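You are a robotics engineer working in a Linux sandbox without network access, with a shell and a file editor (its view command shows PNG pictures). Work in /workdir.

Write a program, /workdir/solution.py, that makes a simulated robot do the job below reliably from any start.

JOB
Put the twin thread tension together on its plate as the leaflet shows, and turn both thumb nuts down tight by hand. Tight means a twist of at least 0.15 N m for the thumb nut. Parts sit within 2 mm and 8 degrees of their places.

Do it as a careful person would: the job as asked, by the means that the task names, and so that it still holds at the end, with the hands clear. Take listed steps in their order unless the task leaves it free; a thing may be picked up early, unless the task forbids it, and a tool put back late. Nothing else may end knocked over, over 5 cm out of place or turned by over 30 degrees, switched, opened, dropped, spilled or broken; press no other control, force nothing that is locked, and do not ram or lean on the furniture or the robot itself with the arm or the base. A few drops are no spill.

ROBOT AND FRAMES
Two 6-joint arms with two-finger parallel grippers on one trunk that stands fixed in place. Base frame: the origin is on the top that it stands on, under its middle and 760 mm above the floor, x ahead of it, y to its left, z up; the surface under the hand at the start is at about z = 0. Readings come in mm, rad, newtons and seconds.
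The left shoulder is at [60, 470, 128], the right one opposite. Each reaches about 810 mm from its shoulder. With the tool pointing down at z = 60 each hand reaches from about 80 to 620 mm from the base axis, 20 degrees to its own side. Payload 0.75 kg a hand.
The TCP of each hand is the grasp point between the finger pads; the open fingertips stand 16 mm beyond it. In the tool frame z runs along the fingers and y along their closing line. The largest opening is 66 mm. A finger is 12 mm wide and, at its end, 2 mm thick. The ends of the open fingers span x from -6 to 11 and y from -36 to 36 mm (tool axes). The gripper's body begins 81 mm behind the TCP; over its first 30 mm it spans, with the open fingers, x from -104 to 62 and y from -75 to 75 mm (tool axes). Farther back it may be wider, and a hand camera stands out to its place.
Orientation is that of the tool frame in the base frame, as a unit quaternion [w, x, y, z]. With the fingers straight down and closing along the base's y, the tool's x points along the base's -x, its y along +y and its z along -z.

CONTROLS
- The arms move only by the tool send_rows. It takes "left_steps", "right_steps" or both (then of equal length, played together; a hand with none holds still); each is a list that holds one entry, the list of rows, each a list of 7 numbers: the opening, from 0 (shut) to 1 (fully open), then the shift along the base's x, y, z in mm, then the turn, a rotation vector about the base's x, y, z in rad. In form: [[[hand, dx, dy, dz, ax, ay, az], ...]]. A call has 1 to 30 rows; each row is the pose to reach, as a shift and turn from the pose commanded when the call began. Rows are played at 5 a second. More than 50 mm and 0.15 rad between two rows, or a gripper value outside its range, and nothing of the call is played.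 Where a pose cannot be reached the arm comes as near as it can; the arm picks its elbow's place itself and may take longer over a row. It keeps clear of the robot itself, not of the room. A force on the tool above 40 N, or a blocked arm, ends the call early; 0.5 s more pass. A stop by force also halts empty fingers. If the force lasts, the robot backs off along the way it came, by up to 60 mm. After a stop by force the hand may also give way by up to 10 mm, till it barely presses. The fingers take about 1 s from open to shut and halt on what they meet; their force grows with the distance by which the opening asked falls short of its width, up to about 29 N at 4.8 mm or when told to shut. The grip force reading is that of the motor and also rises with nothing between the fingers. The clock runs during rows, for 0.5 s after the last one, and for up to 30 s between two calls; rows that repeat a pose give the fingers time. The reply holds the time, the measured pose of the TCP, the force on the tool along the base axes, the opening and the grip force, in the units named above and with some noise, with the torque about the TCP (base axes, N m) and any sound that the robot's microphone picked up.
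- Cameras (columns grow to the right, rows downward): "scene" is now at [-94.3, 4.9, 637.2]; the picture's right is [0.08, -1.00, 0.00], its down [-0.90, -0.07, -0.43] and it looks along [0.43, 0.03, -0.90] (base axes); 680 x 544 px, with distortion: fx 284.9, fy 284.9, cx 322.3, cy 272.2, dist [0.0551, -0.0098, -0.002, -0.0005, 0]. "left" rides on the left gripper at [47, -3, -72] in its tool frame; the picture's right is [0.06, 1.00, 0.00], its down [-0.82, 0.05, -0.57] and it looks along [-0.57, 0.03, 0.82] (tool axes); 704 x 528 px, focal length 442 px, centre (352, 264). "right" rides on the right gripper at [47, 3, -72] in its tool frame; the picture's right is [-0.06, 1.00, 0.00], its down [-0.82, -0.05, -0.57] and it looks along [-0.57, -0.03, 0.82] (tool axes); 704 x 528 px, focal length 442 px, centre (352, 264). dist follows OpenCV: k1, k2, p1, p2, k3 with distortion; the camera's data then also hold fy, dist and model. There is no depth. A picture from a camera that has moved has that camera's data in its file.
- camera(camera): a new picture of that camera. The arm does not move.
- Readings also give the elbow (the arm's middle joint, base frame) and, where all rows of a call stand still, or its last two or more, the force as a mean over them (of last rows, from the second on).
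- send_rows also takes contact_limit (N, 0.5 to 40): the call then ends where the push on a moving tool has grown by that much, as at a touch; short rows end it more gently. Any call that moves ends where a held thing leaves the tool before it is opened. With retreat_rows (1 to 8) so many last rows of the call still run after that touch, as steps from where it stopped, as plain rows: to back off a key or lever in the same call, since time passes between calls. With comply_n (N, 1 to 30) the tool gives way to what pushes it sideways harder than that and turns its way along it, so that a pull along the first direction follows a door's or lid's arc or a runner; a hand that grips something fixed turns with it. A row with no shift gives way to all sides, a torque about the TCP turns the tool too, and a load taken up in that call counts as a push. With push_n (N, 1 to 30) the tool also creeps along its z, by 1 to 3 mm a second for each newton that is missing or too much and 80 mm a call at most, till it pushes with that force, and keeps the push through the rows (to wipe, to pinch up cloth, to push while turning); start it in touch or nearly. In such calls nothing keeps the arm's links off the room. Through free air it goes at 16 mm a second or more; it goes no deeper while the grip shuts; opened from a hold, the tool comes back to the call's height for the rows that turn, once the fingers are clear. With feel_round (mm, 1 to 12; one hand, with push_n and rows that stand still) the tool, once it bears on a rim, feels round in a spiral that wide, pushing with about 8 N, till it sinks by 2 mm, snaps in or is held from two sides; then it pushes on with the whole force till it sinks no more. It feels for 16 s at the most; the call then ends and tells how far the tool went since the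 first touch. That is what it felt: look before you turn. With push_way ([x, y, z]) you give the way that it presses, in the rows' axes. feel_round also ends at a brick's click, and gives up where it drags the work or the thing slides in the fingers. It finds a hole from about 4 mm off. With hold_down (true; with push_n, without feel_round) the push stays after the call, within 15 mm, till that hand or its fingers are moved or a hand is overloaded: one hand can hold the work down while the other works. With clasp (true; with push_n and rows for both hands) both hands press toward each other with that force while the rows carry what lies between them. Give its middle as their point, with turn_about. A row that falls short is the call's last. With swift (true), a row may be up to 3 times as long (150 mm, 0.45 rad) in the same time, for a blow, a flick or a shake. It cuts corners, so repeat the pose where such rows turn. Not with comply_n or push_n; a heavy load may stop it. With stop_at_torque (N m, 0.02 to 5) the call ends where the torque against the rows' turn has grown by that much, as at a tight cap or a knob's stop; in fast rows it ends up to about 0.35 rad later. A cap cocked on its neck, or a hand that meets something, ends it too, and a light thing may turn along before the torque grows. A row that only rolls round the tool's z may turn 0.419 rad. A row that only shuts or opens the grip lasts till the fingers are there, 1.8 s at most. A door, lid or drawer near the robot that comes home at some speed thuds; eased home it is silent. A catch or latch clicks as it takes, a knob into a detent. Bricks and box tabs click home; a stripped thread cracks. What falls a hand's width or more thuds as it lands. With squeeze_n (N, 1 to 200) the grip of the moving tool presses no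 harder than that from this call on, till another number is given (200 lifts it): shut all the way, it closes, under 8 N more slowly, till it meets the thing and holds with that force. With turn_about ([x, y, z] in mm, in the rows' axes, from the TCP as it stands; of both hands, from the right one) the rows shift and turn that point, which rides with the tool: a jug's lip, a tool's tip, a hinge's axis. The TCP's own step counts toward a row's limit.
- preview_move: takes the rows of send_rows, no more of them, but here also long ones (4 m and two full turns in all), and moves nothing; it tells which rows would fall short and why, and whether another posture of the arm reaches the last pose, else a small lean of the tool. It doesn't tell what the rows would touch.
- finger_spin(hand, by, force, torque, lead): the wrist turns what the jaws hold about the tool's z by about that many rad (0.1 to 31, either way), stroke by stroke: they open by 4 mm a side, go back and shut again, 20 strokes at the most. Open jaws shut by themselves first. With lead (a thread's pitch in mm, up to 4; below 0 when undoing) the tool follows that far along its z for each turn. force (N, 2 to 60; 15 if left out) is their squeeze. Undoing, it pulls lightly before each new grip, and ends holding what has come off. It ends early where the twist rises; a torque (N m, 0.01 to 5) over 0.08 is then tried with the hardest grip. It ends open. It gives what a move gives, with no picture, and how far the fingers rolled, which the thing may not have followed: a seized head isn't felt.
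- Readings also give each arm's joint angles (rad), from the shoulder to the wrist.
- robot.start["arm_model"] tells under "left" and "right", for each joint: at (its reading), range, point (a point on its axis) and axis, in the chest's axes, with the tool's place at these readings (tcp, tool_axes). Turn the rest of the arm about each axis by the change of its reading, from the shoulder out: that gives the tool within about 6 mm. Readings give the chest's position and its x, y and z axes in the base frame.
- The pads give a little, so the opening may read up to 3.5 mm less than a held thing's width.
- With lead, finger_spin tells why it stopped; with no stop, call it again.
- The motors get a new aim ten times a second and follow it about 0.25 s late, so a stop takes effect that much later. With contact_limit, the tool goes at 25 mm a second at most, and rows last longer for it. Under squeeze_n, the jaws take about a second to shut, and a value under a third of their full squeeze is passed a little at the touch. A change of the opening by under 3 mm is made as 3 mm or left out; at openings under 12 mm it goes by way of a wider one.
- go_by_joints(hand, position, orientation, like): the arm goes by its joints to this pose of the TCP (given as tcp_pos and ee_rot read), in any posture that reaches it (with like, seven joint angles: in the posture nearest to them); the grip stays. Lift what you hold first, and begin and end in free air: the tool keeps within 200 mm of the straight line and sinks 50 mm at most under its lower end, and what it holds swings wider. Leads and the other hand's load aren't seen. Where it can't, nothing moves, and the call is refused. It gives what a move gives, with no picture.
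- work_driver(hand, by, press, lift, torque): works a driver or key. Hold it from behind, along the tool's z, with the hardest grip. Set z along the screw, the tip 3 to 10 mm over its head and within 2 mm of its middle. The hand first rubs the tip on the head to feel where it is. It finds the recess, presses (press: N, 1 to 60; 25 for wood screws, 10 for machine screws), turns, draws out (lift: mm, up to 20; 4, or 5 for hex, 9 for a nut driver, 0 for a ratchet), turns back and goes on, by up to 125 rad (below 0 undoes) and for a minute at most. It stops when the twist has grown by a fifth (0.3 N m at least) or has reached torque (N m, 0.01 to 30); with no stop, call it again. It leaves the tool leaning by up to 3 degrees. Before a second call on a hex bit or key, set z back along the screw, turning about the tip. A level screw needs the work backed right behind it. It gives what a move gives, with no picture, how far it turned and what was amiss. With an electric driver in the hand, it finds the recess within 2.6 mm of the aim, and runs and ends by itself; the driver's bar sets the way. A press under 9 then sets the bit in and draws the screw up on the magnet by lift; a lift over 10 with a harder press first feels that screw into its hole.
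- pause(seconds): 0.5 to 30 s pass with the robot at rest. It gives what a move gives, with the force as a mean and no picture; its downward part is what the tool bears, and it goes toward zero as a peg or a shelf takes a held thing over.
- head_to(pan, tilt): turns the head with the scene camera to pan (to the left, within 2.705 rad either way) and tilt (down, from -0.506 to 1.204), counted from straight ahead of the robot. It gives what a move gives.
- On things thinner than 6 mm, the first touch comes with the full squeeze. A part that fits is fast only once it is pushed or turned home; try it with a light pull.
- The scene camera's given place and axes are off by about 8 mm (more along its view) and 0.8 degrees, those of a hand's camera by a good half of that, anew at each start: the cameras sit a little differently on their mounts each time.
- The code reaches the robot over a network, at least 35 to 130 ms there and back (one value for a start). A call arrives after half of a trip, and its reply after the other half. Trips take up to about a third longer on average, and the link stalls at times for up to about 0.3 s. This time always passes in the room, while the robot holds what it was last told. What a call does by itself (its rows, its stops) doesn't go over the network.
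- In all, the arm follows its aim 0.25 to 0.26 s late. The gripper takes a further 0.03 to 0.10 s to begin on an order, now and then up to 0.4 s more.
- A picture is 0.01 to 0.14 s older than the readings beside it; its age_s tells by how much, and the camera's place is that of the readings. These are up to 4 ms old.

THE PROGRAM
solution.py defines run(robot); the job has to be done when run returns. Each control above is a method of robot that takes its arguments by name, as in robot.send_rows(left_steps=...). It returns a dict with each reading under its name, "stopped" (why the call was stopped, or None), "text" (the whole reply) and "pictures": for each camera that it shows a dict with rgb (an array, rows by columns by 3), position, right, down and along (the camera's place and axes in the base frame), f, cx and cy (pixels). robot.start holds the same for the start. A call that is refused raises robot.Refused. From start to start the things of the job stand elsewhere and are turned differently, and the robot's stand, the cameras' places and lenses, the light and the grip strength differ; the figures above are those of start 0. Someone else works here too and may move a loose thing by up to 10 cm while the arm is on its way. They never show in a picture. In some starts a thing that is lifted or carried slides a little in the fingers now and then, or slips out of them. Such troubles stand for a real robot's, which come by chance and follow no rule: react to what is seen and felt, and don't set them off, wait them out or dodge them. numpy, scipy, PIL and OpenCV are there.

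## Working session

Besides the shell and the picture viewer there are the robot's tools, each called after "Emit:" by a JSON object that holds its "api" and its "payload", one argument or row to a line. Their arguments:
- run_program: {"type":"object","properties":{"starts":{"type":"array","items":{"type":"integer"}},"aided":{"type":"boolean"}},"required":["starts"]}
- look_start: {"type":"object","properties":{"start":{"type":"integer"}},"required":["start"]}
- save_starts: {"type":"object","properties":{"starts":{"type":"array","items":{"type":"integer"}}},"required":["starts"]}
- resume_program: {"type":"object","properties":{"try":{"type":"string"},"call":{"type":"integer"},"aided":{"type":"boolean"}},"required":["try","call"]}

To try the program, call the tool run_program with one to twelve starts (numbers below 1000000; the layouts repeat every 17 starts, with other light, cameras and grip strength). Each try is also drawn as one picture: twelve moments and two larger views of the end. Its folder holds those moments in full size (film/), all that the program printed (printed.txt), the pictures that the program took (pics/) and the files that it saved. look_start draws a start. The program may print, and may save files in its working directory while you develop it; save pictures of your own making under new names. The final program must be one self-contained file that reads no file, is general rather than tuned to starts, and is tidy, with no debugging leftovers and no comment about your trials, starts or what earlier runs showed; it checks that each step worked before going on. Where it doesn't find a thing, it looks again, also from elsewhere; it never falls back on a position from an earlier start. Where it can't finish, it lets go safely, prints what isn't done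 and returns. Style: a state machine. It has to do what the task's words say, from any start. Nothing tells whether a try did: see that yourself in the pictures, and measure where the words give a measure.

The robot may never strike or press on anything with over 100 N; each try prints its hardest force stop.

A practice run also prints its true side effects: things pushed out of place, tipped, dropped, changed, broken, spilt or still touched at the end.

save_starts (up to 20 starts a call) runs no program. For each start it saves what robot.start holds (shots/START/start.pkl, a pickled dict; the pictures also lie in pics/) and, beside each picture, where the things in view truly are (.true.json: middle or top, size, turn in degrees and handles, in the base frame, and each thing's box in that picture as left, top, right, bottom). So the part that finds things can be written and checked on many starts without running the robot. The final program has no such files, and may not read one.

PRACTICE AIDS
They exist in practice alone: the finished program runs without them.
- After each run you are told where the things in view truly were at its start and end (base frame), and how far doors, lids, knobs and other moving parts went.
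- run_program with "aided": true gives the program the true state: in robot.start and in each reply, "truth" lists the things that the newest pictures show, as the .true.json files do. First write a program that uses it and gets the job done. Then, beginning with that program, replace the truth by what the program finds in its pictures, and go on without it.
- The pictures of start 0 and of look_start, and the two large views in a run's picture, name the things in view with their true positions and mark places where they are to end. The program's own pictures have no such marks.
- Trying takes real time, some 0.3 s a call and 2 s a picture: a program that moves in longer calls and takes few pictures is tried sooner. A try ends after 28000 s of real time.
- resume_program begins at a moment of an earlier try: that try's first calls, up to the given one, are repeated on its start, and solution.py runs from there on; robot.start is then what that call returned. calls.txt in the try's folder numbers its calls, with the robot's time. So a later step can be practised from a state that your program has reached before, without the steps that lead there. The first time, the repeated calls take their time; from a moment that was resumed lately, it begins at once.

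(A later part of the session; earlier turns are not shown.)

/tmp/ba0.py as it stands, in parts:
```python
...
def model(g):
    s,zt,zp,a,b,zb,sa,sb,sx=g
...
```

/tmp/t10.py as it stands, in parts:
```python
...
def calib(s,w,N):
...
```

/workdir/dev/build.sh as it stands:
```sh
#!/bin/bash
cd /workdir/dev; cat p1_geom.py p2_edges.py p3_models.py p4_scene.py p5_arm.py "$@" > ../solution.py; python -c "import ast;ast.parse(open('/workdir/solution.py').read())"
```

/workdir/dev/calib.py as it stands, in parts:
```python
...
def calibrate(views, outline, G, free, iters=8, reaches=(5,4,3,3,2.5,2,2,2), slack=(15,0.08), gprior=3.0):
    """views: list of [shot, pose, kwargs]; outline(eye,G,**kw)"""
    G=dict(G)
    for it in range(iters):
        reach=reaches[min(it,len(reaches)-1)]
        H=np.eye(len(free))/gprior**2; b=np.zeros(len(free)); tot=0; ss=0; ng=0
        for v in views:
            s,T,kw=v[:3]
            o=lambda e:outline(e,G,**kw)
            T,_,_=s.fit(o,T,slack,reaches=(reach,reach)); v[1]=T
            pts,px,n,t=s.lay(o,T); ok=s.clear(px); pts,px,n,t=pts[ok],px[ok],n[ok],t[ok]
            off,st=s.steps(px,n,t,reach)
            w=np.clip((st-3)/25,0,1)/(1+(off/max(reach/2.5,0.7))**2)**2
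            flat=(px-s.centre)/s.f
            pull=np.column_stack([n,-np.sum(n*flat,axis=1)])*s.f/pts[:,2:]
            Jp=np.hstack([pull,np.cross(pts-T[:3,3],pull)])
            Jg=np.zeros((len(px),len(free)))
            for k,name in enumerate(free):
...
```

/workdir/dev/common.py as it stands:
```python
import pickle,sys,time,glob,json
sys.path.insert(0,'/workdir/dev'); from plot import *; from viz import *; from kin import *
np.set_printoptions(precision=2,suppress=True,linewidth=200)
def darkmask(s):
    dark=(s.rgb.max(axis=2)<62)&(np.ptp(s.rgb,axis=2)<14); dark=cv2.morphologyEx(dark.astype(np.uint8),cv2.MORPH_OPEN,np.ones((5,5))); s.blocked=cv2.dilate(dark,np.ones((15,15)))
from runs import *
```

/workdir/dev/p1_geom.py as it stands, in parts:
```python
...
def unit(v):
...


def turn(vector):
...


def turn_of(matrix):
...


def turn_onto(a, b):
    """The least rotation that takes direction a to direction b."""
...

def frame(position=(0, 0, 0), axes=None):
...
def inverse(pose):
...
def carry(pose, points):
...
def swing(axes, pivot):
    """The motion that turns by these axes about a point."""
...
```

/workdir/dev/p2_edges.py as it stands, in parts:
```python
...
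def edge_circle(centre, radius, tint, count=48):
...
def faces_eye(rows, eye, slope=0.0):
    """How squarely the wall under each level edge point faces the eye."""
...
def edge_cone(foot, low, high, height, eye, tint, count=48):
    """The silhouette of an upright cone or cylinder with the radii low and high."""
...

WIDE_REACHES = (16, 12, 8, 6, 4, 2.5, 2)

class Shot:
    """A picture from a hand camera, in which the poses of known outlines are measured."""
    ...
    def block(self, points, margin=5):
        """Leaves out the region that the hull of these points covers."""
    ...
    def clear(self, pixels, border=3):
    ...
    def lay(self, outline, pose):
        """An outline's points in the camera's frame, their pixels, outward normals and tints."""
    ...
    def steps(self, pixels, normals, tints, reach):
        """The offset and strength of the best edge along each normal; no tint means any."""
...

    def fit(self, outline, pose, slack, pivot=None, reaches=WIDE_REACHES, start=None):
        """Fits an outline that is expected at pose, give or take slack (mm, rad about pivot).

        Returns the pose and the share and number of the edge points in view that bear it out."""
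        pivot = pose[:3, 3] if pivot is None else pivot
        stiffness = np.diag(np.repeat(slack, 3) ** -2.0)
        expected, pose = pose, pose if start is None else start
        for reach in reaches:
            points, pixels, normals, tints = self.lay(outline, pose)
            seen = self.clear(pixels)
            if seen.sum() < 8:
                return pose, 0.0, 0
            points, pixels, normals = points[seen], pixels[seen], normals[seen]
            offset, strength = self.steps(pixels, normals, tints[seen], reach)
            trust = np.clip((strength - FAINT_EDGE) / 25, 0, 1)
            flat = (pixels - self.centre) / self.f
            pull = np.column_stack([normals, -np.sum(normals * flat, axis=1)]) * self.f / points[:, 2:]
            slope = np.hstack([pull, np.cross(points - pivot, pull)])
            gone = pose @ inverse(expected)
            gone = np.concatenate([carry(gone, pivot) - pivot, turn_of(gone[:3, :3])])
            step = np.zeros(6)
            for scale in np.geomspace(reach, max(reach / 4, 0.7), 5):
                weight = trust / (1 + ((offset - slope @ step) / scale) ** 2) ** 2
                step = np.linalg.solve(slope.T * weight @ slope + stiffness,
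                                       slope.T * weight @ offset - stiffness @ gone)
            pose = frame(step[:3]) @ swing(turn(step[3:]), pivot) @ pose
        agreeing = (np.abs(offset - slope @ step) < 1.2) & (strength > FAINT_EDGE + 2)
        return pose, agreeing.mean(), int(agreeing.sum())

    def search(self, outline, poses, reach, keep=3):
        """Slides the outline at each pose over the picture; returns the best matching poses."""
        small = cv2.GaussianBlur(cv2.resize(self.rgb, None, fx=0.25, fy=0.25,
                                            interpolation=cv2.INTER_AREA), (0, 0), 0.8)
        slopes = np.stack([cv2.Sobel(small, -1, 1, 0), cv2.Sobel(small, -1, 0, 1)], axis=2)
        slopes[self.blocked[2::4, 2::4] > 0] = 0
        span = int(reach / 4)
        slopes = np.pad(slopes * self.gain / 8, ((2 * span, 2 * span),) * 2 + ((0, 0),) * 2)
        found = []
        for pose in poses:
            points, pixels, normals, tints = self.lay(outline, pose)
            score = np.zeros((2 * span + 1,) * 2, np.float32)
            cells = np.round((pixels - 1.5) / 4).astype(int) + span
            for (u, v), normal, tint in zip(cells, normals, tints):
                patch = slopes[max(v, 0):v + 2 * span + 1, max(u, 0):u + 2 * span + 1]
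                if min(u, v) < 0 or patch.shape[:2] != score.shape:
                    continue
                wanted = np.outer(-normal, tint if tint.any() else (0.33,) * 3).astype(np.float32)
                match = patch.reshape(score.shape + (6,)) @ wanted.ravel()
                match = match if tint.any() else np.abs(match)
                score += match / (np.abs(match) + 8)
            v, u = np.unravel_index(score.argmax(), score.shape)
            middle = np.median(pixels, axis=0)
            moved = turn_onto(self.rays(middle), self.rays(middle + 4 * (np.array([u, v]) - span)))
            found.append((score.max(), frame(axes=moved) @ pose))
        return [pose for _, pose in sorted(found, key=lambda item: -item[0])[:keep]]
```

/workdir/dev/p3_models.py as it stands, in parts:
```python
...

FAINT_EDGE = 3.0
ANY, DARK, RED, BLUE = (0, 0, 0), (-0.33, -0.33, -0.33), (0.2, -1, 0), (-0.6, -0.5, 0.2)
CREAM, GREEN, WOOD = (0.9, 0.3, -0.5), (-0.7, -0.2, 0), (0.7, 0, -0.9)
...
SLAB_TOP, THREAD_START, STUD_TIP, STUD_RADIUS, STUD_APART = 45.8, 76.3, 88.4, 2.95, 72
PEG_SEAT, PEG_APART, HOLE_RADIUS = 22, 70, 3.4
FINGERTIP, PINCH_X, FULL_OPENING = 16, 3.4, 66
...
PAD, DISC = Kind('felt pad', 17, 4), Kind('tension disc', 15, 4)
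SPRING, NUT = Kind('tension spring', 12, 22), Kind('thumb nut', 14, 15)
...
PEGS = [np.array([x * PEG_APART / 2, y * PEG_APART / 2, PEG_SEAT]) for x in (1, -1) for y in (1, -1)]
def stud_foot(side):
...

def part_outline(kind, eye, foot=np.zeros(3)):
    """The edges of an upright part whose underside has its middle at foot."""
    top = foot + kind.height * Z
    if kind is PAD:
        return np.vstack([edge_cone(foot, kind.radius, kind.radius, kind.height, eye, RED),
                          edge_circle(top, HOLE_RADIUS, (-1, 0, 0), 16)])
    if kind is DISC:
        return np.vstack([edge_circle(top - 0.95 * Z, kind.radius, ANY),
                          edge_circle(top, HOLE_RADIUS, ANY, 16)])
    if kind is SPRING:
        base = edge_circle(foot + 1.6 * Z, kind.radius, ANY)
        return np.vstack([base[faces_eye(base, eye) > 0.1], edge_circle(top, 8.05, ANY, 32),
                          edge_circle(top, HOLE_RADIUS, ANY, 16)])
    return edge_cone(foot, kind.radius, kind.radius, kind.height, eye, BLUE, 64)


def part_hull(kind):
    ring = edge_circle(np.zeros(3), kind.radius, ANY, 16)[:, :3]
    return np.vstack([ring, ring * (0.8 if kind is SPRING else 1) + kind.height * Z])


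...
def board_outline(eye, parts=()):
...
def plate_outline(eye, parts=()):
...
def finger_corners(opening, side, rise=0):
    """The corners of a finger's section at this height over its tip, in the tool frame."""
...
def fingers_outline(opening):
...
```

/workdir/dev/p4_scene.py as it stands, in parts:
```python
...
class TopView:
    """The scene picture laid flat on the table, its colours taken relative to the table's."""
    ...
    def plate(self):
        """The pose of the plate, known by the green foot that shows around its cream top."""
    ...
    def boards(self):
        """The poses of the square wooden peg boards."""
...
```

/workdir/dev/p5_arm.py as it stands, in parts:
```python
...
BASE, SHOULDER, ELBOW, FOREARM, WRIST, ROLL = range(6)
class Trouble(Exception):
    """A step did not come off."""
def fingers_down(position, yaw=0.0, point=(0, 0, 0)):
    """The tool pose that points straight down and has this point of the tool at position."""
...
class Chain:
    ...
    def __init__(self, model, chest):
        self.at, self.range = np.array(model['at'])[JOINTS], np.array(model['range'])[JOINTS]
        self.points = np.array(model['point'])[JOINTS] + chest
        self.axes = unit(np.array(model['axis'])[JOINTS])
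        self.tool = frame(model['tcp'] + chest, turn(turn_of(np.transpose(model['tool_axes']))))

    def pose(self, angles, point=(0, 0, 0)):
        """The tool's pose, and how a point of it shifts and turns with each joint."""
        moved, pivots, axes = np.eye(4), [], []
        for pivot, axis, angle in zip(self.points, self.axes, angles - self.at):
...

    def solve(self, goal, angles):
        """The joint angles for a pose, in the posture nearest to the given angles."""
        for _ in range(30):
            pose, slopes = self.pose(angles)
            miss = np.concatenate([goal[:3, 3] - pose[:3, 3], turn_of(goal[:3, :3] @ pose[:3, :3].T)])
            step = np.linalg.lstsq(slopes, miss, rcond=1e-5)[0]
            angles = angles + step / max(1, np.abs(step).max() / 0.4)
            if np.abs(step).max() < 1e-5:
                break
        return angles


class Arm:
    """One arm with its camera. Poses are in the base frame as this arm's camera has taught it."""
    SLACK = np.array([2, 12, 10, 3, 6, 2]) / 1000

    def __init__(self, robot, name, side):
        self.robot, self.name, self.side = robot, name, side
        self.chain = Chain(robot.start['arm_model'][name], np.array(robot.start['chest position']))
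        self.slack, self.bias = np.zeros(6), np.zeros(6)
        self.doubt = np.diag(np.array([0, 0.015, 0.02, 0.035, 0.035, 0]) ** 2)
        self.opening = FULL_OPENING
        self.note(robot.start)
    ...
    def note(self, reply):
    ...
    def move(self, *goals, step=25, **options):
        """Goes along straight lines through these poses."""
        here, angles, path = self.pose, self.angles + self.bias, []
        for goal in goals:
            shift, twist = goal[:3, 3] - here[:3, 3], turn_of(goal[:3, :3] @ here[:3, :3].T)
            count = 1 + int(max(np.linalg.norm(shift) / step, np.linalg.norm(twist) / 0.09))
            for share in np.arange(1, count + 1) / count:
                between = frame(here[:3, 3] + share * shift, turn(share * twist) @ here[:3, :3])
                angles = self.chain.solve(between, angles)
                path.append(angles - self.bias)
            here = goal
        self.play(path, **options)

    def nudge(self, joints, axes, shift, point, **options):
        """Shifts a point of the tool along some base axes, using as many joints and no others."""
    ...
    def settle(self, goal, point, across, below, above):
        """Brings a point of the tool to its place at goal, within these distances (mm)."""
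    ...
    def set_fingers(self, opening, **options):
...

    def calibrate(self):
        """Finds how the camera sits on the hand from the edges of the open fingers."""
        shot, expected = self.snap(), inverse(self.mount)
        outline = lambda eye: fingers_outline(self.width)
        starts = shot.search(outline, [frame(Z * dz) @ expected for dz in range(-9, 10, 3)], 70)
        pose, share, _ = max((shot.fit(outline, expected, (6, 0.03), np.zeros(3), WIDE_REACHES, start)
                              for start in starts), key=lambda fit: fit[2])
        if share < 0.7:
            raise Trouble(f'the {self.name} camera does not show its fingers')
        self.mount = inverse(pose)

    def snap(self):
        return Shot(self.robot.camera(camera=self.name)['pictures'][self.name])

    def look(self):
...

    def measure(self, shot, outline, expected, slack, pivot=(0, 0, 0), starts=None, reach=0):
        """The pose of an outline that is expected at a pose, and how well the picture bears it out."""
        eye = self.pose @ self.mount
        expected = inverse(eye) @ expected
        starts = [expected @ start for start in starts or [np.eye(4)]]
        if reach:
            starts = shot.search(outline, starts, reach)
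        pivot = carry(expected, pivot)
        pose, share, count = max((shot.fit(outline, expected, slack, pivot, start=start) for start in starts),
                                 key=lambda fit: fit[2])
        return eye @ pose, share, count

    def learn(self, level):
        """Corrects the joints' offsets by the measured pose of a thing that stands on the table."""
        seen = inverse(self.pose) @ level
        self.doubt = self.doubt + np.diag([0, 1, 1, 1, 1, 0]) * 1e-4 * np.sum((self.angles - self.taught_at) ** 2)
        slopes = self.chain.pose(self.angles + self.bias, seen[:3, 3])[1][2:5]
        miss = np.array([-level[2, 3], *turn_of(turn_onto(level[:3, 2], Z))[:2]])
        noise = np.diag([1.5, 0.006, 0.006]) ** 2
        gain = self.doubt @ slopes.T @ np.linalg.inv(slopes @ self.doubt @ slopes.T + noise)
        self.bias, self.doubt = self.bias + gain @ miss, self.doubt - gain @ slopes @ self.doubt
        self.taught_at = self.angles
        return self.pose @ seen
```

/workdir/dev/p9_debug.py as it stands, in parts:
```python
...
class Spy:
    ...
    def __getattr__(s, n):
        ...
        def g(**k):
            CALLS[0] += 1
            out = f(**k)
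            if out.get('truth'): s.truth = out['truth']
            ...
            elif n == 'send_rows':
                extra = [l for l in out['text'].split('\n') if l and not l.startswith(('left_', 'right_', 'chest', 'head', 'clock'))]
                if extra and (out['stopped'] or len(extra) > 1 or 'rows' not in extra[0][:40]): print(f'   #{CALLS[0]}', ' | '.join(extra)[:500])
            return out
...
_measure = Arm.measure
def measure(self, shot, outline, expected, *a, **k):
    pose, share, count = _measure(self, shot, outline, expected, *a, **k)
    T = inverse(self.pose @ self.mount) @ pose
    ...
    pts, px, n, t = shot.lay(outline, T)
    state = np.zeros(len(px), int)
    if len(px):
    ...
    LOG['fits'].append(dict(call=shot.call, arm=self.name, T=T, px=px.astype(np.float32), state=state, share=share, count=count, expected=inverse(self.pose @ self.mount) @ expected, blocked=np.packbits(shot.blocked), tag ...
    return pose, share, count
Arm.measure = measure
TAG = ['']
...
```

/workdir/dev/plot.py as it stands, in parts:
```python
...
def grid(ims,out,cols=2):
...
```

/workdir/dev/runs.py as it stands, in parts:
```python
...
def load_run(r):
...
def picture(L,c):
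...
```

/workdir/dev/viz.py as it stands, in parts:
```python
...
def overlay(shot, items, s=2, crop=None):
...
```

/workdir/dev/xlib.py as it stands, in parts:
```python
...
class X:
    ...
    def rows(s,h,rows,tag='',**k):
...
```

View /tmp/a.png

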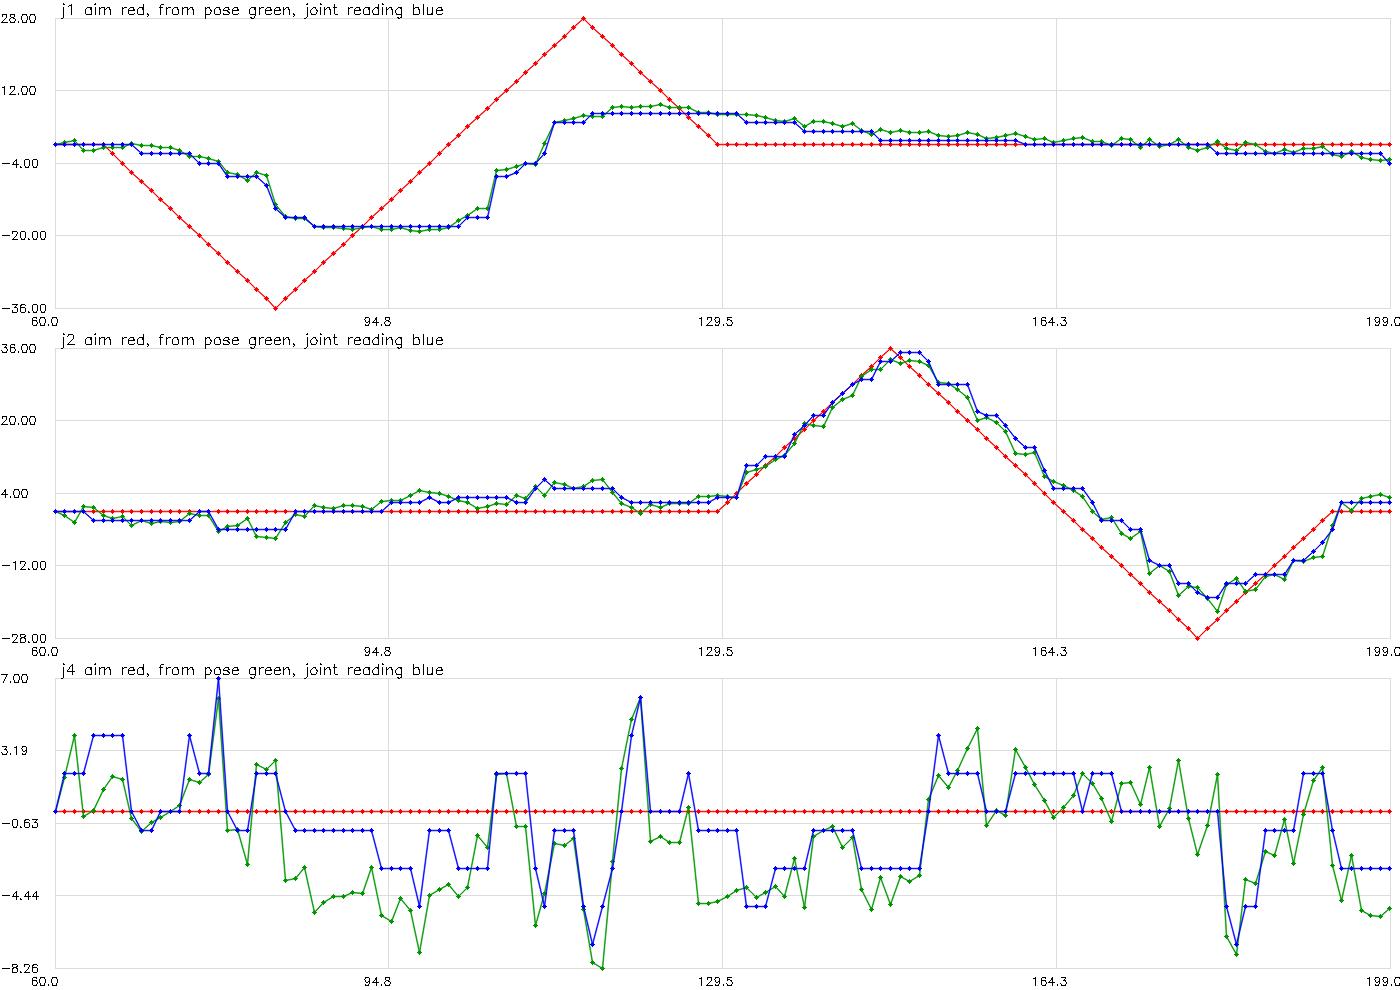

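```bash
cd /workdir; python - <<'EOF'
p='/workdir/dev/p2_edges.py'; s=open(p).read()
a=s.index("    def fit(self"); b=s.index("    def search(self")
s=s[:a]+'''    def refine(self, outline, pose, expected, slack, pivot, reaches):
        """Draws an outline from pose onto the nearest edges, held to expected by its slack."""
        stiffness = np.diag(np.repeat(slack, 3) ** -2.0)
        for reach in reaches:
            points, pixels, normals, tints = self.lay(outline, pose)
            seen = self.clear(pixels)
            if seen.sum() < 8:
                return Fit(pose, 0.0, 0.0)
            points, pixels, normals = points[seen], pixels[seen], normals[seen]
            offset, strength = self.steps(pixels, normals, tints[seen], reach)
            trust = np.clip((strength - FAINT_EDGE) / 25, 0, 1)
            flat = (pixels - self.centre) / self.f
            pull = np.column_stack([normals, -np.sum(normals * flat, axis=1)]) * self.f / points[:, 2:]
            slope = np.hstack([pull, np.cross(points - pivot, pull)])
            gone = pose @ inverse(expected)
            gone = np.concatenate([carry(gone, pivot) - pivot, turn_of(gone[:3, :3])])
            step = np.zeros(6)
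            for scale in np.geomspace(reach, max(reach / 4, 0.7), 5):
                weight = trust / (1 + ((offset - slope @ step) / scale) ** 2) ** 2
                step = np.linalg.solve(slope.T * weight @ slope + stiffness,
                                       slope.T * weight @ offset - stiffness @ gone)
            pose = frame(step[:3]) @ swing(turn(step[3:]), pivot) @ pose
        miss = np.abs(offset - slope @ step)
        score = np.sum(np.sqrt(trust) * np.exp(-miss ** 2)) - 0.2 * gone @ stiffness @ gone
        return Fit(pose, np.mean((miss < 1.2) & (strength > FAINT_EDGE + 2)), score)

    def fit(self, outline, expected, slack, pivot=(0, 0, 0), reach=0, tries=16):
        """The best fit of an outline that is expected at a pose, give or take slack (mm, rad).

        With a reach (pixels), it is also sought that far from where it is expected."""
        pivot = carry(expected, pivot)
        draws = np.random.default_rng(0).normal(size=(tries, 2, 3)) * np.array(slack)[:, None] * 0.6
        starts = [expected] + [frame(shift) @ swing(turn(twist), pivot) @ expected for shift, twist in draws]
        if reach:
            starts = self.search(outline, starts, reach)
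        runs = [(start, (12, 9, 6, 4, 2.5, 2)) for start in starts] + [(expected, (3, 2.5, 2))]
        best = max((self.refine(outline, start, expected, slack, pivot, reaches) for start, reaches in runs),
                   key=lambda fit: fit.score)
        return self.refine(outline, best.pose, expected, slack, pivot, (3, 2, 2))

'''+s[b:]
s=s.replace("WIDE_REACHES = (16, 12, 8, 6, 4, 2.5, 2)","FAINT_EDGE = 3.0\nFit = namedtuple('Fit', 'pose share score')")
s=s.replace("reach, keep=3)","reach, keep=8)")
open(p,'w').write(s)
p='/workdir/dev/p3_models.py'; s=open(p).read()
s=s.replace("FAINT_EDGE = 3.0\n","")
open(p,'w').write(s)
p='/workdir/dev/calib.py'; s=open(p).read()
s=s.replace("T,_,_=s.fit(o,T,slack,reaches=(reach,reach)); v[1]=T","T=s.refine(o,T,v[1],slack,T[:3,3],(reach,reach)).pose; v[1]=T")
open(p,'w').write(s)
EOF
cat > /tmp/t15.py <<'EOF'
exec(open('dev/common.py').read())
for f in ('p1_geom','p2_edges','p3_models','calib'): exec(open(f'dev/{f}.py').read())
L=load_run('007')
def near(rows,eye,k=0.25): return rows[faces_eye(rows,eye)>k]
def disc(eye,G): return np.vstack([edge_circle(Z*G['z'],15,ANY),near(edge_circle(Z*G['z0'],G['r0'],ANY),eye),edge_circle(Z*4,G['h'],ANY,16)])
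def spring(eye,G): return np.vstack([edge_circle(Z*22,G['r1'],ANY,40),near(edge_circle(Z*G['z2'],G['r1'],ANY,40),eye),edge_circle(Z*22,G['h'],ANY,20),near(edge_circle(Z*G['z1'],12,ANY),eye),near(edge_circle(Z*G['z0'],12,ANY),eye)])
def shot(c):
    s=Shot(picture(L,c)); S=L['shot'][c]
    for side in (1,-1): s.block(carry(inverse(S['mount']),np.vstack([finger_corners(S['width'],side,r) for r in (0,70)])))
    return s
ims=[]
for name,o,G,free in (('disc',disc,dict(z=3.05,z0=0.5,r0=15,h=3.4),['z','z0','h']),('spring',spring,dict(r1=8.05,z2=20.4,h=3.4,z1=1.6,z0=0),['r1','z2','h','z1','z0'])):
    V=[]
    for f in L['fits']:
        c=f['call']
        if name=='disc' and 'disc held' in f['tag'] and f['share']>0.95 or name=='spring' and ('spring held' in f['tag'] or 'spring peg' in f['tag']) and c not in (159,161,321,323):
            s=shot(c); T=f['T']
            if name=='spring':
                top=carry(T,22*Z); R=inverse(L['shot'][c]['pose']@L['shot'][c]['mount'])[:3,:3]
                if c>146 and c<160 or c>295: R=(inverse(L['shot'][c]['mount'])@frame(axes=np.diag([-1.,1,-1])))[:3,:3]
                T=frame(top-22*R[:,2],R)
            t0=time.time(); r=s.fit(lambda e:o(e,G),T,(3,0.06),(0,0,10)); g=L['shot'][c]['mount']@r.pose
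            print(c,f'{r.share:.2f} {r.score:.1f}',g[:3,3],g[:2,2]*57.3,round(time.time()-t0,2))
            V.append([s,r.pose,{}])
    G=calibrate(V,o,G,free,iters=5,reaches=(3,3,2.5,2),slack=(5,0.1))
    ims+=[overlay(v[0],[(lambda e:o(e,G),v[1])],2,(250,90,480,330)) for v in V[::max(1,len(V)//3)][:3]]
grid(ims,'/tmp/a.png',3)
EOF
python /tmp/t15.py
```

```text
52 0.93 42.9 [ 3.36  0.07 15.34] [0.33 0.07] 0.17
55 0.98 45.5 [ 3.48  0.06 15.15] [-0.67 -0.09] 0.17
61 1.00 50.8 [ 3.48  0.05 15.15] [-0.68 -0.2 ] 0.2
84 0.98 49.4 [ 3.46  0.04 15.2 ] [-0.58 -0.18] 0.19
103 0.98 47.9 [ 3.31  0.03 13.28] [0.99 0.44] 0.19
111 1.00 46.7 [ 3.4   0.03 13.14] [0.15 0.37] 0.17
118 1.00 47.2 [ 3.35  0.03 13.25] [0.34 0.42] 0.15
119 1.00 47.1 [ 3.34  0.04 13.25] [0.35 0.39] 0.18
215 1.00 46.8 [ 4.15 -0.   13.24] [0.67 0.  ] 0.18
218 0.98 48.4 [ 4.3   0.   12.98] [-0.42 -0.02] 0.18
259 1.00 48.0 [ 2.34  0.01 12.73] [-0.51 -0.22] 0.17
266 1.00 48.0 [ 2.3   0.03 12.78] [-0.31 -0.28] 0.19
276 0.98 47.6 [ 2.28  0.03 12.83] [-0.28 -0.26] 0.18
277 0.98 47.6 [ 2.26  0.03 12.88] [-0.2  -0.22] 0.19
279 0.98 47.6 [ 2.26  0.03 12.88] [-0.17 -0.24] 0.15
0 0.981 0.329 {'z': 3.09, 'z0': 0.56, 'h': 3.49}
1 0.981 0.197 {'z': 3.1, 'z0': 0.57, 'h': 3.5}
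2 0.985 0.2 {'z': 3.1, 'z0': 0.57, 'h': 3.51}
3 0.985 0.201 {'z': 3.1, 'z0': 0.57, 'h': 3.51}
4 0.985 0.201 {'z': 3.1, 'z0': 0.57, 'h': 3.51}
sd {'z': 0.027, 'z0': 0.046, 'h': 0.008}
130 0.88 46.6 [ 1.9   0.55 60.93] [ 1.32 -0.67] 0.15
135 0.71 42.8 [ 3.08  1.1  11.11] [ 5.94 -1.78] 0.26
143 0.90 63.2 [ 7.16  0.08 11.01] [-0.63 -0.85] 0.25
146 0.88 59.0 [ 7.11  0.04 11.05] [-0.63 -0.72] 0.25
151 0.92 62.7 [ 7.12  0.08 11.07] [-0.75 -0.84] 0.24
156 0.92 62.4 [ 7.13  0.07 11.07] [-0.77 -0.8 ] 0.23
157 0.94 62.5 [ 7.13  0.07 11.06] [-0.77 -0.81] 0.23
288 0.97 53.2 [ 2.88  2.32 61.82] [-0.62  1.14] 0.21
292 0.93 63.8 [ 3.99 -1.48 17.48] [-0.35 -0.43] 0.19
295 0.94 68.0 [ 4.4   0.04 11.41] [ 0.07 -0.77] 0.24
298 0.93 67.1 [ 4.36  0.   11.55] [-0.02 -0.67] 0.19
300 0.91 68.0 [ 4.39 -0.   11.48] [-0.01 -0.65] 0.17
317 0.89 61.8 [ 4.38  0.03 11.44] [ 0.08 -0.71] 0.16
319 0.88 63.2 [ 4.4   0.   11.43] [ 0.04 -0.65] 0.22
0 0.869 0.493 {'r1': 8.09, 'z2': 20.33, 'h': 3.52, 'z1': 1.6, 'z0': -0.12}
1 0.891 0.356 {'r1': 8.08, 'z2': 20.28, 'h': 3.55, 'z1': 1.6, 'z0': -0.14}
2 0.907 0.339 {'r1': 8.07, 'z2': 20.28, 'h': 3.56, 'z1': 1.6, 'z0': -0.18}
3 0.923 0.332 {'r1': 8.06, 'z2': 20.3, 'h': 3.56, 'z1': 1.6, 'z0': -0.18}
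4 0.922 0.328 {'r1': 8.06, 'z2': 20.32, 'h': 3.56, 'z1': 1.6, 'z0': -0.18}
sd {'r1': 0.045, 'z2': 0.026, 'h': 0.021, 'z1': 0.301, 'z0': 0.314}
```

View /tmp/a.png

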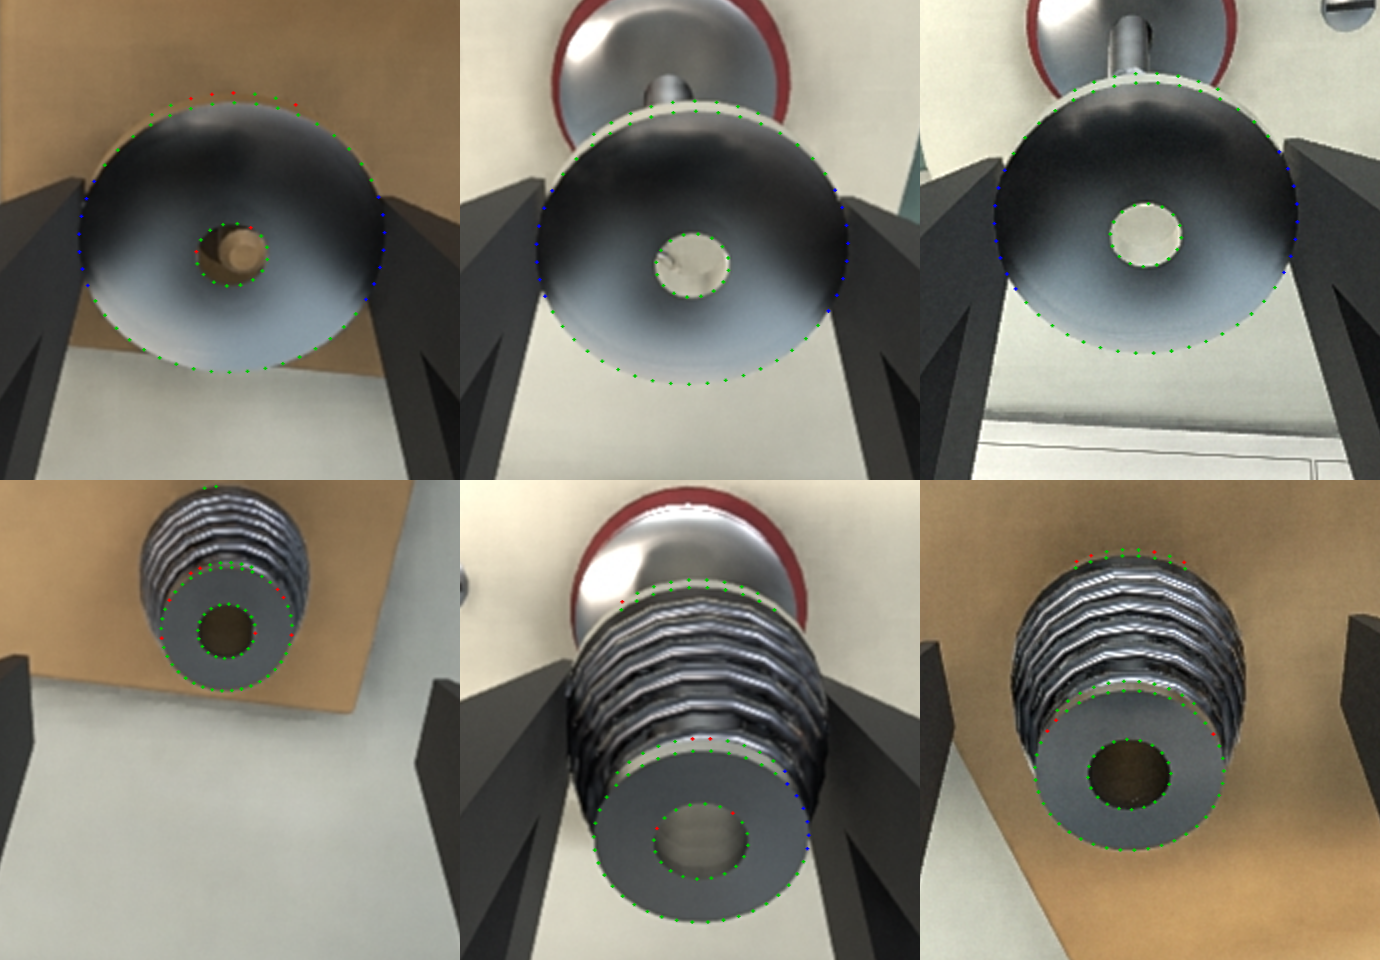

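```bash
cd /workdir; cat > /tmp/t16.py <<'EOF'
exec(open('dev/common.py').read())
for f in ('p1_geom','p2_edges','p3_models','p4_scene','p5_arm'): exec(open(f'dev/{f}.py').read())
body=np.array([[x,y,-81] for x in np.linspace(-104,62,8) for y in np.linspace(-75,75,7)])
for st in range(17):
    T=json.load(open(f'shots/{st}/pics/000_scene.true.json'))['things']
    S=pickle.load(open(f'shots/{st}/start.pkl','rb')); top=TopView(S['pictures']['scene']); pl=top.plate()
    B=[t for t in T if t['name']=='peg board']; sh=np.mean([min([np.array(b['centre'])-k[:3,3] for k in top.boards()],key=np.linalg.norm) for b in B],axis=0)*[1,1,0]
    plc=pl[:3,3]+sh
    lf=[t for t in T if t['name']=='leaflet']
    line=f'{st:2d} plate {plc[0]:.0f},{plc[1]:.0f} leaflets {[(l["centre"][:2],l["yaw"]) for l in lf]} '
    worst=[]
    for t in T:
        if t['name'] in('leaflet','peg board') or 'lift' in t['name']: continue
        c=np.array(t['centre']); c[2]=t['foot_top_z'][0]-2
        P=carry(fingers_down(c,0,np.array([3,0,16.])),body)
        cl=999
        for l in lf:
            a=np.radians(l['yaw']+90); Q=(P-np.r_[l['centre'][:2],0])@turn(Z*a)
            m=np.abs(Q[:,1])<215
            if m.any(): cl=min(cl,((-97+0.49*Q[m,2]-Q[m,0])).min())
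        if cl<45: worst.append(f"{t['name']} leaflet {cl:.0f}")
        if t['name']=='thumb nut':
            d=c-plc; side=np.sign(d[1])
            worst.append(f"nut {c[0]:.0f},{c[1]:.0f} (plate {d[0]:.0f},{d[1]:.0f}; mast {np.hypot(*c[:2]):.0f}; sh {np.hypot(c[0]-60,abs(c[1])-470):.0f}; board {min(np.abs((c-b['centre'])@turn(Z*np.radians(b['yaw'])))[:2].max() for b in B)-62:.0f})")
    print(line,worst)
EOF
python /tmp/t16.py
```

```text
 0 plate 230,34 leaflets [([457.0, 20.0], -99.0)]  ['felt pad leaflet 15', 'tension disc leaflet 34', 'nut 133,111 (plate -97,77; mast 173; sh 366; board 100)', 'nut 153,-292 (plate -77,-326; mast 330; sh 201; board 52)']
 1 plate 228,-19 leaflets [([478.0, 22.0], -81.0), ([399.0, -690.0], -90.0)]  ['nut 154,27 (plate -74,46; mast 156; sh 453; board 30)', 'nut 286,-247 (plate 58,-228; mast 378; sh 317; board 61)']
 2 plate 280,-71 leaflets [([497.0, 4.0], -80.0)]  ['tension disc leaflet 19', 'tension spring leaflet 27', 'nut 77,86 (plate -203,157; mast 115; sh 384; board 128)', 'nut 188,-410 (plate -92,-339; mast 451; sh 141; board 61)']
 3 plate 227,82 leaflets [([496.0, 93.0], -96.0)]  ['felt pad leaflet 41', 'tension disc leaflet 29', 'thumb nut leaflet 25', 'nut 305,90 (plate 78,8; mast 318; sh 452; board 143)', 'nut 142,-218 (plate -85,-300; mast 260; sh 265; board 60)']
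 4 plate 279,33 leaflets [([537.0, -21.0], -77.0)]  ['nut 183,79 (plate -96,46; mast 199; sh 410; board 102)', 'nut 248,-397 (plate -31,-430; mast 468; sh 202; board 133)']
 5 plate 278,-71 leaflets [([525.0, 36.0], -94.0)]  ['tension disc leaflet 44', 'tension spring leaflet 34', 'nut 301,305 (plate 23,376; mast 429; sh 292; board 58)', 'nut 93,-340 (plate -185,-269; mast 352; sh 134; board 149)']
 6 plate 226,33 leaflets [([451.0, -21.0], -97.0)]  ['thumb nut leaflet 17', 'nut 288,151 (plate 62,118; mast 325; sh 392; board 93)', 'nut 305,-343 (plate 79,-376; mast 459; sh 276; board 112)']
 7 plate 229,30 leaflets [([479.0, 141.0], -84.0)]  ['nut 29,294 (plate -200,264; mast 295; sh 179; board 92)', 'nut 89,-217 (plate -140,-247; mast 235; sh 255; board 83)']
 8 plate 279,-70 leaflets [([475.0, -107.0], -84.0)]  ['tension disc leaflet 6', 'nut 220,267 (plate -59,337; mast 346; sh 258; board 58)', 'nut 50,-341 (plate -229,-271; mast 345; sh 129; board 147)']
 9 plate 229,-20 leaflets [([462.0, 31.0], -84.0)]  ['tension disc leaflet 26', 'tension spring leaflet 38', 'nut 29,159 (plate -200,179; mast 162; sh 313; board 146)', 'nut 258,-358 (plate 29,-338; mast 441; sh 227; board 96)']
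10 plate 278,-19 leaflets [([499.0, -140.0], -103.0)]  ['felt pad leaflet 18', 'nut 322,235 (plate 44,254; mast 399; sh 352; board 49)', 'nut 195,-374 (plate -83,-355; mast 422; sh 166; board 33)']
11 plate 280,-71 leaflets [([537.0, -117.0], -78.0)]  ['nut 147,299 (plate -133,370; mast 333; sh 192; board 89)', 'nut 310,-380 (plate 30,-309; mast 490; sh 266; board 91)']
12 plate 281,-73 leaflets [([521.0, -34.0], -102.0)]  ['felt pad leaflet 16', 'tension disc leaflet 14', 'nut 119,259 (plate -162,332; mast 285; sh 219; board 93)', 'nut 46,-283 (plate -235,-210; mast 287; sh 188; board 177)']
13 plate 279,29 leaflets [([521.0, 83.0], -96.0)]  ['tension disc leaflet 23', 'nut 162,123 (plate -117,94; mast 203; sh 362; board 123)', 'nut 68,-247 (plate -211,-276; mast 256; sh 223; board 128)']
14 plate 228,29 leaflets [([489.0, -60.0], -79.0)]  ['nut 274,430 (plate 46,401; mast 510; sh 218; board 196)', 'nut 165,-346 (plate -63,-375; mast 383; sh 162; board 70)']
15 plate 227,-20 leaflets [([507.0, -86.0], -92.0)]  ['nut 185,309 (plate -42,329; mast 360; sh 204; board 58)', 'nut 258,-376 (plate 31,-356; mast 456; sh 219; board 89)']
16 plate 278,-18 leaflets [([537.0, -139.0], -81.0)]  ['nut 126,179 (plate -152,197; mast 219; sh 298; board 52)', 'nut 208,-443 (plate -70,-425; mast 489; sh 150; board 267)']
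```

```bash
cd /workdir; python - <<'EOF'
p='/workdir/dev/p3_models.py'; s=open(p).read()
a=s.index("def part_outline"); b=s.index("def part_hull")
s=s[:a]+'''def near_arc(centre, radius, eye, count=48):
    """The half of a level rim that is seen over its own wall."""
    rim = edge_circle(centre, radius, ANY, count)
    return rim[faces_eye(rim, eye) > 0.15]


def part_outline(kind, eye, foot=np.zeros(3)):
    """The edges of an upright part whose underside has its middle at foot."""
    top = foot + kind.height * Z
    if kind is NUT:
        return edge_cone(foot, kind.radius, kind.radius, kind.height, eye, BLUE, 64)
    if kind is PAD:
        rims = [edge_cone(foot, kind.radius, kind.radius, kind.height, eye, RED)]
    elif kind is DISC:
        rims = [edge_circle(top - 0.9 * Z, kind.radius, ANY), near_arc(foot + 0.55 * Z, kind.radius, eye)]
    else:
        rims = [edge_circle(top, 8.05, ANY, 40), near_arc(top - 1.7 * Z, 8.05, eye, 40),
                near_arc(foot + 1.6 * Z, kind.radius, eye), near_arc(foot, kind.radius, eye)]
    return np.vstack(rims + [edge_circle(top, HOLE_RADIUS, ANY, 16)])


'''+s[b:]
s=s.replace("22, 70, 3.4","22, 70, 3.5")
open(p,'w').write(s)

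p='/workdir/dev/p2_edges.py'; s=open(p).read()
a=s.index("    def fit(self"); b=s.index("    def search(self")
s=s[:a]+'''    def fit(self, outline, expected, slack, pivot=(0, 0, 0), reach=0):
        """The best fit of an outline that is expected at a pose, give or take slack (mm, rad).

        With a reach (pixels), it is also sought that far from where it is expected."""
        dice = np.random.default_rng(0)

        def near(pose, shift, twist):
            return [frame(shift * a) @ swing(turn(twist * b), carry(pose, pivot)) @ pose
                    for a, b in [np.zeros((2, 3)), *dice.normal(size=(12, 2, 3))]]

        def refined(starts, reaches):
            return [self.refine(outline, start, expected, slack, carry(expected, pivot), reaches)
                    for start in starts]

        starts = near(expected, 0.6 * slack[0], 0.6 * slack[1])
        starts = self.search(outline, starts, reach) if reach else starts
        fits = refined(starts, (12, 9, 6, 4, 2.5, 2)) + refined([expected], (3, 2.5, 2))
        best = max(fits, key=lambda fit: fit.score)
        return max(refined(near(best.pose, 0.3, 0.5 * slack[1]), (6, 4, 2.5, 2, 2)) + [best],
                   key=lambda fit: fit.score)

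'''+s[b:]
open(p,'w').write(s)

p='/workdir/dev/p5_arm.py'; s=open(p).read()
a=s.index("    def calibrate(self"); b=s.index("    def snap(self")
s=s[:a]+'''    def calibrate(self):
        """Finds how the camera sits on the hand from the edges of the open fingers."""
        fit = self.snap().fit(lambda eye: fingers_outline(self.width), inverse(self.mount), (6, 0.03), reach=70)
        if fit.share < 0.7:
            raise Trouble(f'the {self.name} camera does not show its fingers')
        self.mount = inverse(fit.pose)

'''+s[b:]
a=s.index("    def measure(self"); b=s.index("    def learn(self")
s=s[:a]+'''    def measure(self, shot, outline, expected, slack, pivot=(0, 0, 0), reach=0):
        """Fits an outline to a picture just taken; the poses are in the base frame."""
        eye = self.pose @ self.mount
        fit = shot.fit(outline, inverse(eye) @ expected, slack, pivot, reach)
        return fit._replace(pose=eye @ fit.pose)

'''+s[b:]
s=s.replace("SLACK = np.array([2, 12, 10, 3, 6, 2]) / 1000","SLACK = np.array([2, 16, 7, 3, 5, 2]) / 1000")
s=s.replace('''        self.tool = frame(model['tcp'] + chest, turn(turn_of(np.transpose(model['tool_axes']))))
''','''        self.tool = frame(model['tcp'] + chest, turn(turn_of(np.transpose(model['tool_axes']))))
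        self.shoulder = self.points[SHOULDER]
        self.wrist = carry(inverse(self.tool), self.points[WRIST])
        self.length = np.linalg.norm(np.diff(self.points[[SHOULDER, ELBOW, WRIST]], axis=0), axis=1).sum()
''')
s=s.replace('''    def solve(self, goal, angles):''','''    def leaned(self, pose):
        """The pose, leaned outward about the TCP as far as the arm needs to reach it."""
        axis = unit(np.cross(pose[:3, 3] - self.shoulder, Z))
        for _ in range(50):
            if np.linalg.norm(carry(pose, self.wrist) - self.shoulder) < self.length - 12:
                return pose
            pose = swing(turn(0.01 * axis), pose[:3, 3]) @ pose
        raise Trouble('a place is out of reach')

    def solve(self, goal, angles):''')
s=s.replace("        for goal in goals:\n            shift","        for goal in map(self.chain.leaned, goals):\n            shift")
open(p,'w').write(s)

p='/workdir/dev/p9_debug.py'; s=open(p).read()
s=s.replace("pose, share, count = _measure(self, shot, outline, expected, *a, **k)","fit = _measure(self, shot, outline, expected, *a, **k); pose, share, count = fit; count = int(count)")
s=s.replace("    return pose, share, count","    return fit")
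s=s.replace("if l and not l.startswith(('left_', 'right_', 'chest', 'head', 'clock'))]","if l and not l.startswith(('left_', 'right_', 'chest', 'head', 'clock')) and 'joints allow' not in l]")
open(p,'w').write(s)
EOF
cat > dev/e7.py <<'EOF'


def lifted(pose, height):
    return frame(Z * height) @ pose


def run(robot):
    arms = [Arm(robot, 'left', 1), Arm(robot, 'right', -1)]
    park = lambda a: fingers_down(np.array([220, a.side * 370, 200.]))
    for a in arms:
        a.move(park(a)); a.calibrate()
    top = TopView(robot.camera(camera='scene')['pictures']['scene'])
    plate0, boards, nuts = top.plate(), sorted(top.boards(), key=lambda b: -b[1, 3]), sorted(top.nuts()[:2], key=lambda n: -n[1])
    for a, board, nut in zip(arms, boards, nuts):
        foot = stud_foot(a.side); tip = foot + (STUD_TIP - SLAB_TOP) * Z
        a.move(fingers_down(carry(plate0, foot * [1, 0.6, 0]) + [-25, 0, 175]))
        plate = a.learn(a.measure(a.look(), plate_outline, plate0, (20, 0.08), (0, 0, 150), 130).pose)
        shift = (plate - plate0)[:3, 3] * [1, 1, 0]
        stack = []
        for kind in (SPRING, NUT):
            print('=====', a.name, kind.name); TAG[0] = kind.name + ' board'
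            outline = lambda e: part_outline(kind, e)
            yaw = -a.side * 1.2
            if kind is NUT:
                yaw = a.side * 1.2 if abs(nut[1]) > 250 else a.side * 1.6
                a.opening = 66
                a.move(fingers_down(nut + shift + 125 * Z, yaw, (-30, 0, 0)))
                for y in np.arange(-3, 3.1, 0.75):
                    g = fingers_down(nut + shift + 18 * Z, y); h = a.pose
                    robot.preview_move(**{a.name + '_steps': [[[0.7, *(g[:3, 3] - h[:3, 3]), *turn_of(g[:3, :3] @ h[:3, :3].T)]]]})
                part = a.measure(a.look(), outline, frame(nut + shift), (15, 0.005), reach=100).pose
                pinch = np.array([0, 0, FINGERTIP + 4.])
            else:
                a.move(fingers_down(board[:3, 3] + shift + 170 * Z, yaw, (-45, 0, 0)))
                shot = a.look()
                board = a.measure(shot, board_outline, frame(shift) @ board, (15, 0.06), (0, 0, 150), 130).pose
                parts = []
                for peg in PEGS:
                    best, k = max(((a.measure(shot, lambda e: part_outline(k, e), board @ frame(peg), (1.5, 0.005)), k) for k in (PAD, DISC, SPRING)), key=lambda f: f[0].share)
                    if best.share > 0.65: parts.append((k, peg))
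                board = a.learn(a.measure(shot, lambda e: board_outline(e, parts), board, (5, 0.03)).pose)
                part = board @ frame([p for k, p in parts if k is kind][0])
                pinch = np.array([PINCH_X, 0, FINGERTIP - 2.5])
            a.opening = 2 * kind.radius + 16; TAG[0] = kind.name + ' peg'
            grasp = lambda: fingers_down(part[:3, 3], yaw, pinch)
            a.move(lifted(grasp(), kind.height + 45), lifted(grasp(), kind.height + 18))
            part = a.measure(a.look(), outline, part, (5, 0.005), reach=30).pose
            a.settle(lifted(grasp(), 4), pinch, 2, 3, 4)
            part = a.measure(a.look(), outline, part, (3, 0.005)).pose
            print('settled', a.settle(grasp(), pinch, 0.7, 2.5, 2))
            a.set_fingers(0, squeeze_n=200); TAG[0] = kind.name + ' held'
            grip = inverse(a.pose) @ a.measure(a.look(), outline, part, (2, 0.03), kind.height * Z).pose
            print('grip', grip[:3, 3], grip[:2, 2] * 57.3)
            a.move(lifted(a.pose, 20), step=5)
            over = fingers_down(carry(plate, tip) + 28 * Z, 0, grip[:3, 3])
            a.move(lifted(a.pose, over[2, 3] - a.pose[2, 3]), over)
            slack = (5, 0.02)
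            def see():
                nonlocal grip, plate, slack
                shot = a.look(); TAG[0] = kind.name + ' held'
                part = a.measure(shot, outline, a.pose @ grip, (2, 0.08 if kind is not NUT else 0.02), kind.height * Z).pose
                grip = inverse(a.pose) @ part
                shot.block(carry(inverse(a.mount) @ grip, part_hull(kind))); TAG[0] = 'plate'
                plate = a.measure(shot, lambda e: plate_outline(e, stack), plate, slack, tip).pose; slack = (1.5, 0.006)
                off = carry(inverse(plate), part[:3, 3]) - tip
                print('OFFSET', off, 'grip', grip[:3, 3], grip[:2, 2] * 57.3, 'tilt', (inverse(plate) @ part)[:2, 2] * 57.3)
                return off
            def goal(where):
                g = fingers_down(np.zeros(3)); g = frame(axes=turn_onto((g @ grip)[:3, 2], plate[:3, 2])) @ g
                return frame(carry(plate, where) - carry(g, grip[:3, 3])) @ g
            wrong = np.array([2.3 * a.side, 0, 0]) if kind is SPRING else np.zeros(3)
            see(); a.settle(goal(tip + 7 * Z + wrong), grip[:3, 3], 1.5, 2, 4)
            see(); a.settle(goal(tip + 3.5 * Z + wrong), grip[:3, 3], 0.5, 1.5, 3)
            for k in range(5):
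                a.nudge([SHOULDER], [2], [-3], grip[:3, 3]); off = see()
                if off[2] < -3 and kind is SPRING: break
            if kind is SPRING:
                for k in range(6):
                    if off[2] < -3: break
                    a.nudge([BASE, WRIST], [0, 1], -off[:2], grip[:3, 3]); off = see()
                seat = foot + Z * sum(k.height for k, _ in stack)
                a.move(frame(carry(plate, seat + 9 * Z) - carry(a.pose, grip[:3, 3])) @ a.pose, step=4); see()
                a.set_fingers(2 * kind.radius + 14)
                a.move(lifted(a.pose, 75), step=12); TAG[0] = kind.name + ' seated'
                stack.append((kind, seat))
                shot = a.look()
                plate = a.measure(shot, lambda e: plate_outline(e, stack), plate, (3, 0.015), tip).pose
                print('SEATED', carry(inverse(plate), a.measure(shot, outline, plate @ frame(seat), (2, 0.01)).pose[:3, 3]) - seat)
            else:
                for by in (3, 6, 31, 31, 31):
                    a.note(robot.finger_spin(hand=a.name, by=by, lead=1.0, torque=0.25)); a.slack = np.zeros(6)
                    print('at', a.pose[:3, 3], a.angles, a.width, a.force)
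                    shot = a.look(); TAG[0] = 'nut on'
                    plate = a.measure(shot, lambda e: plate_outline(e, stack), plate, (3, 0.015), tip).pose
                    print('NUT', carry(inverse(plate), a.measure(shot, outline, plate @ frame(tip - 6 * Z), (4, 0.01)).pose[:3, 3]) - tip, 'tool', carry(inverse(plate), a.pose[:3, 3]) - tip)
                a.set_fingers(60); a.move(lifted(a.pose, 50), step=12); a.look()
        a.move(park(a))
EOF
dev/build.sh e7.py p9_debug.py
```

```text
(no output)
```

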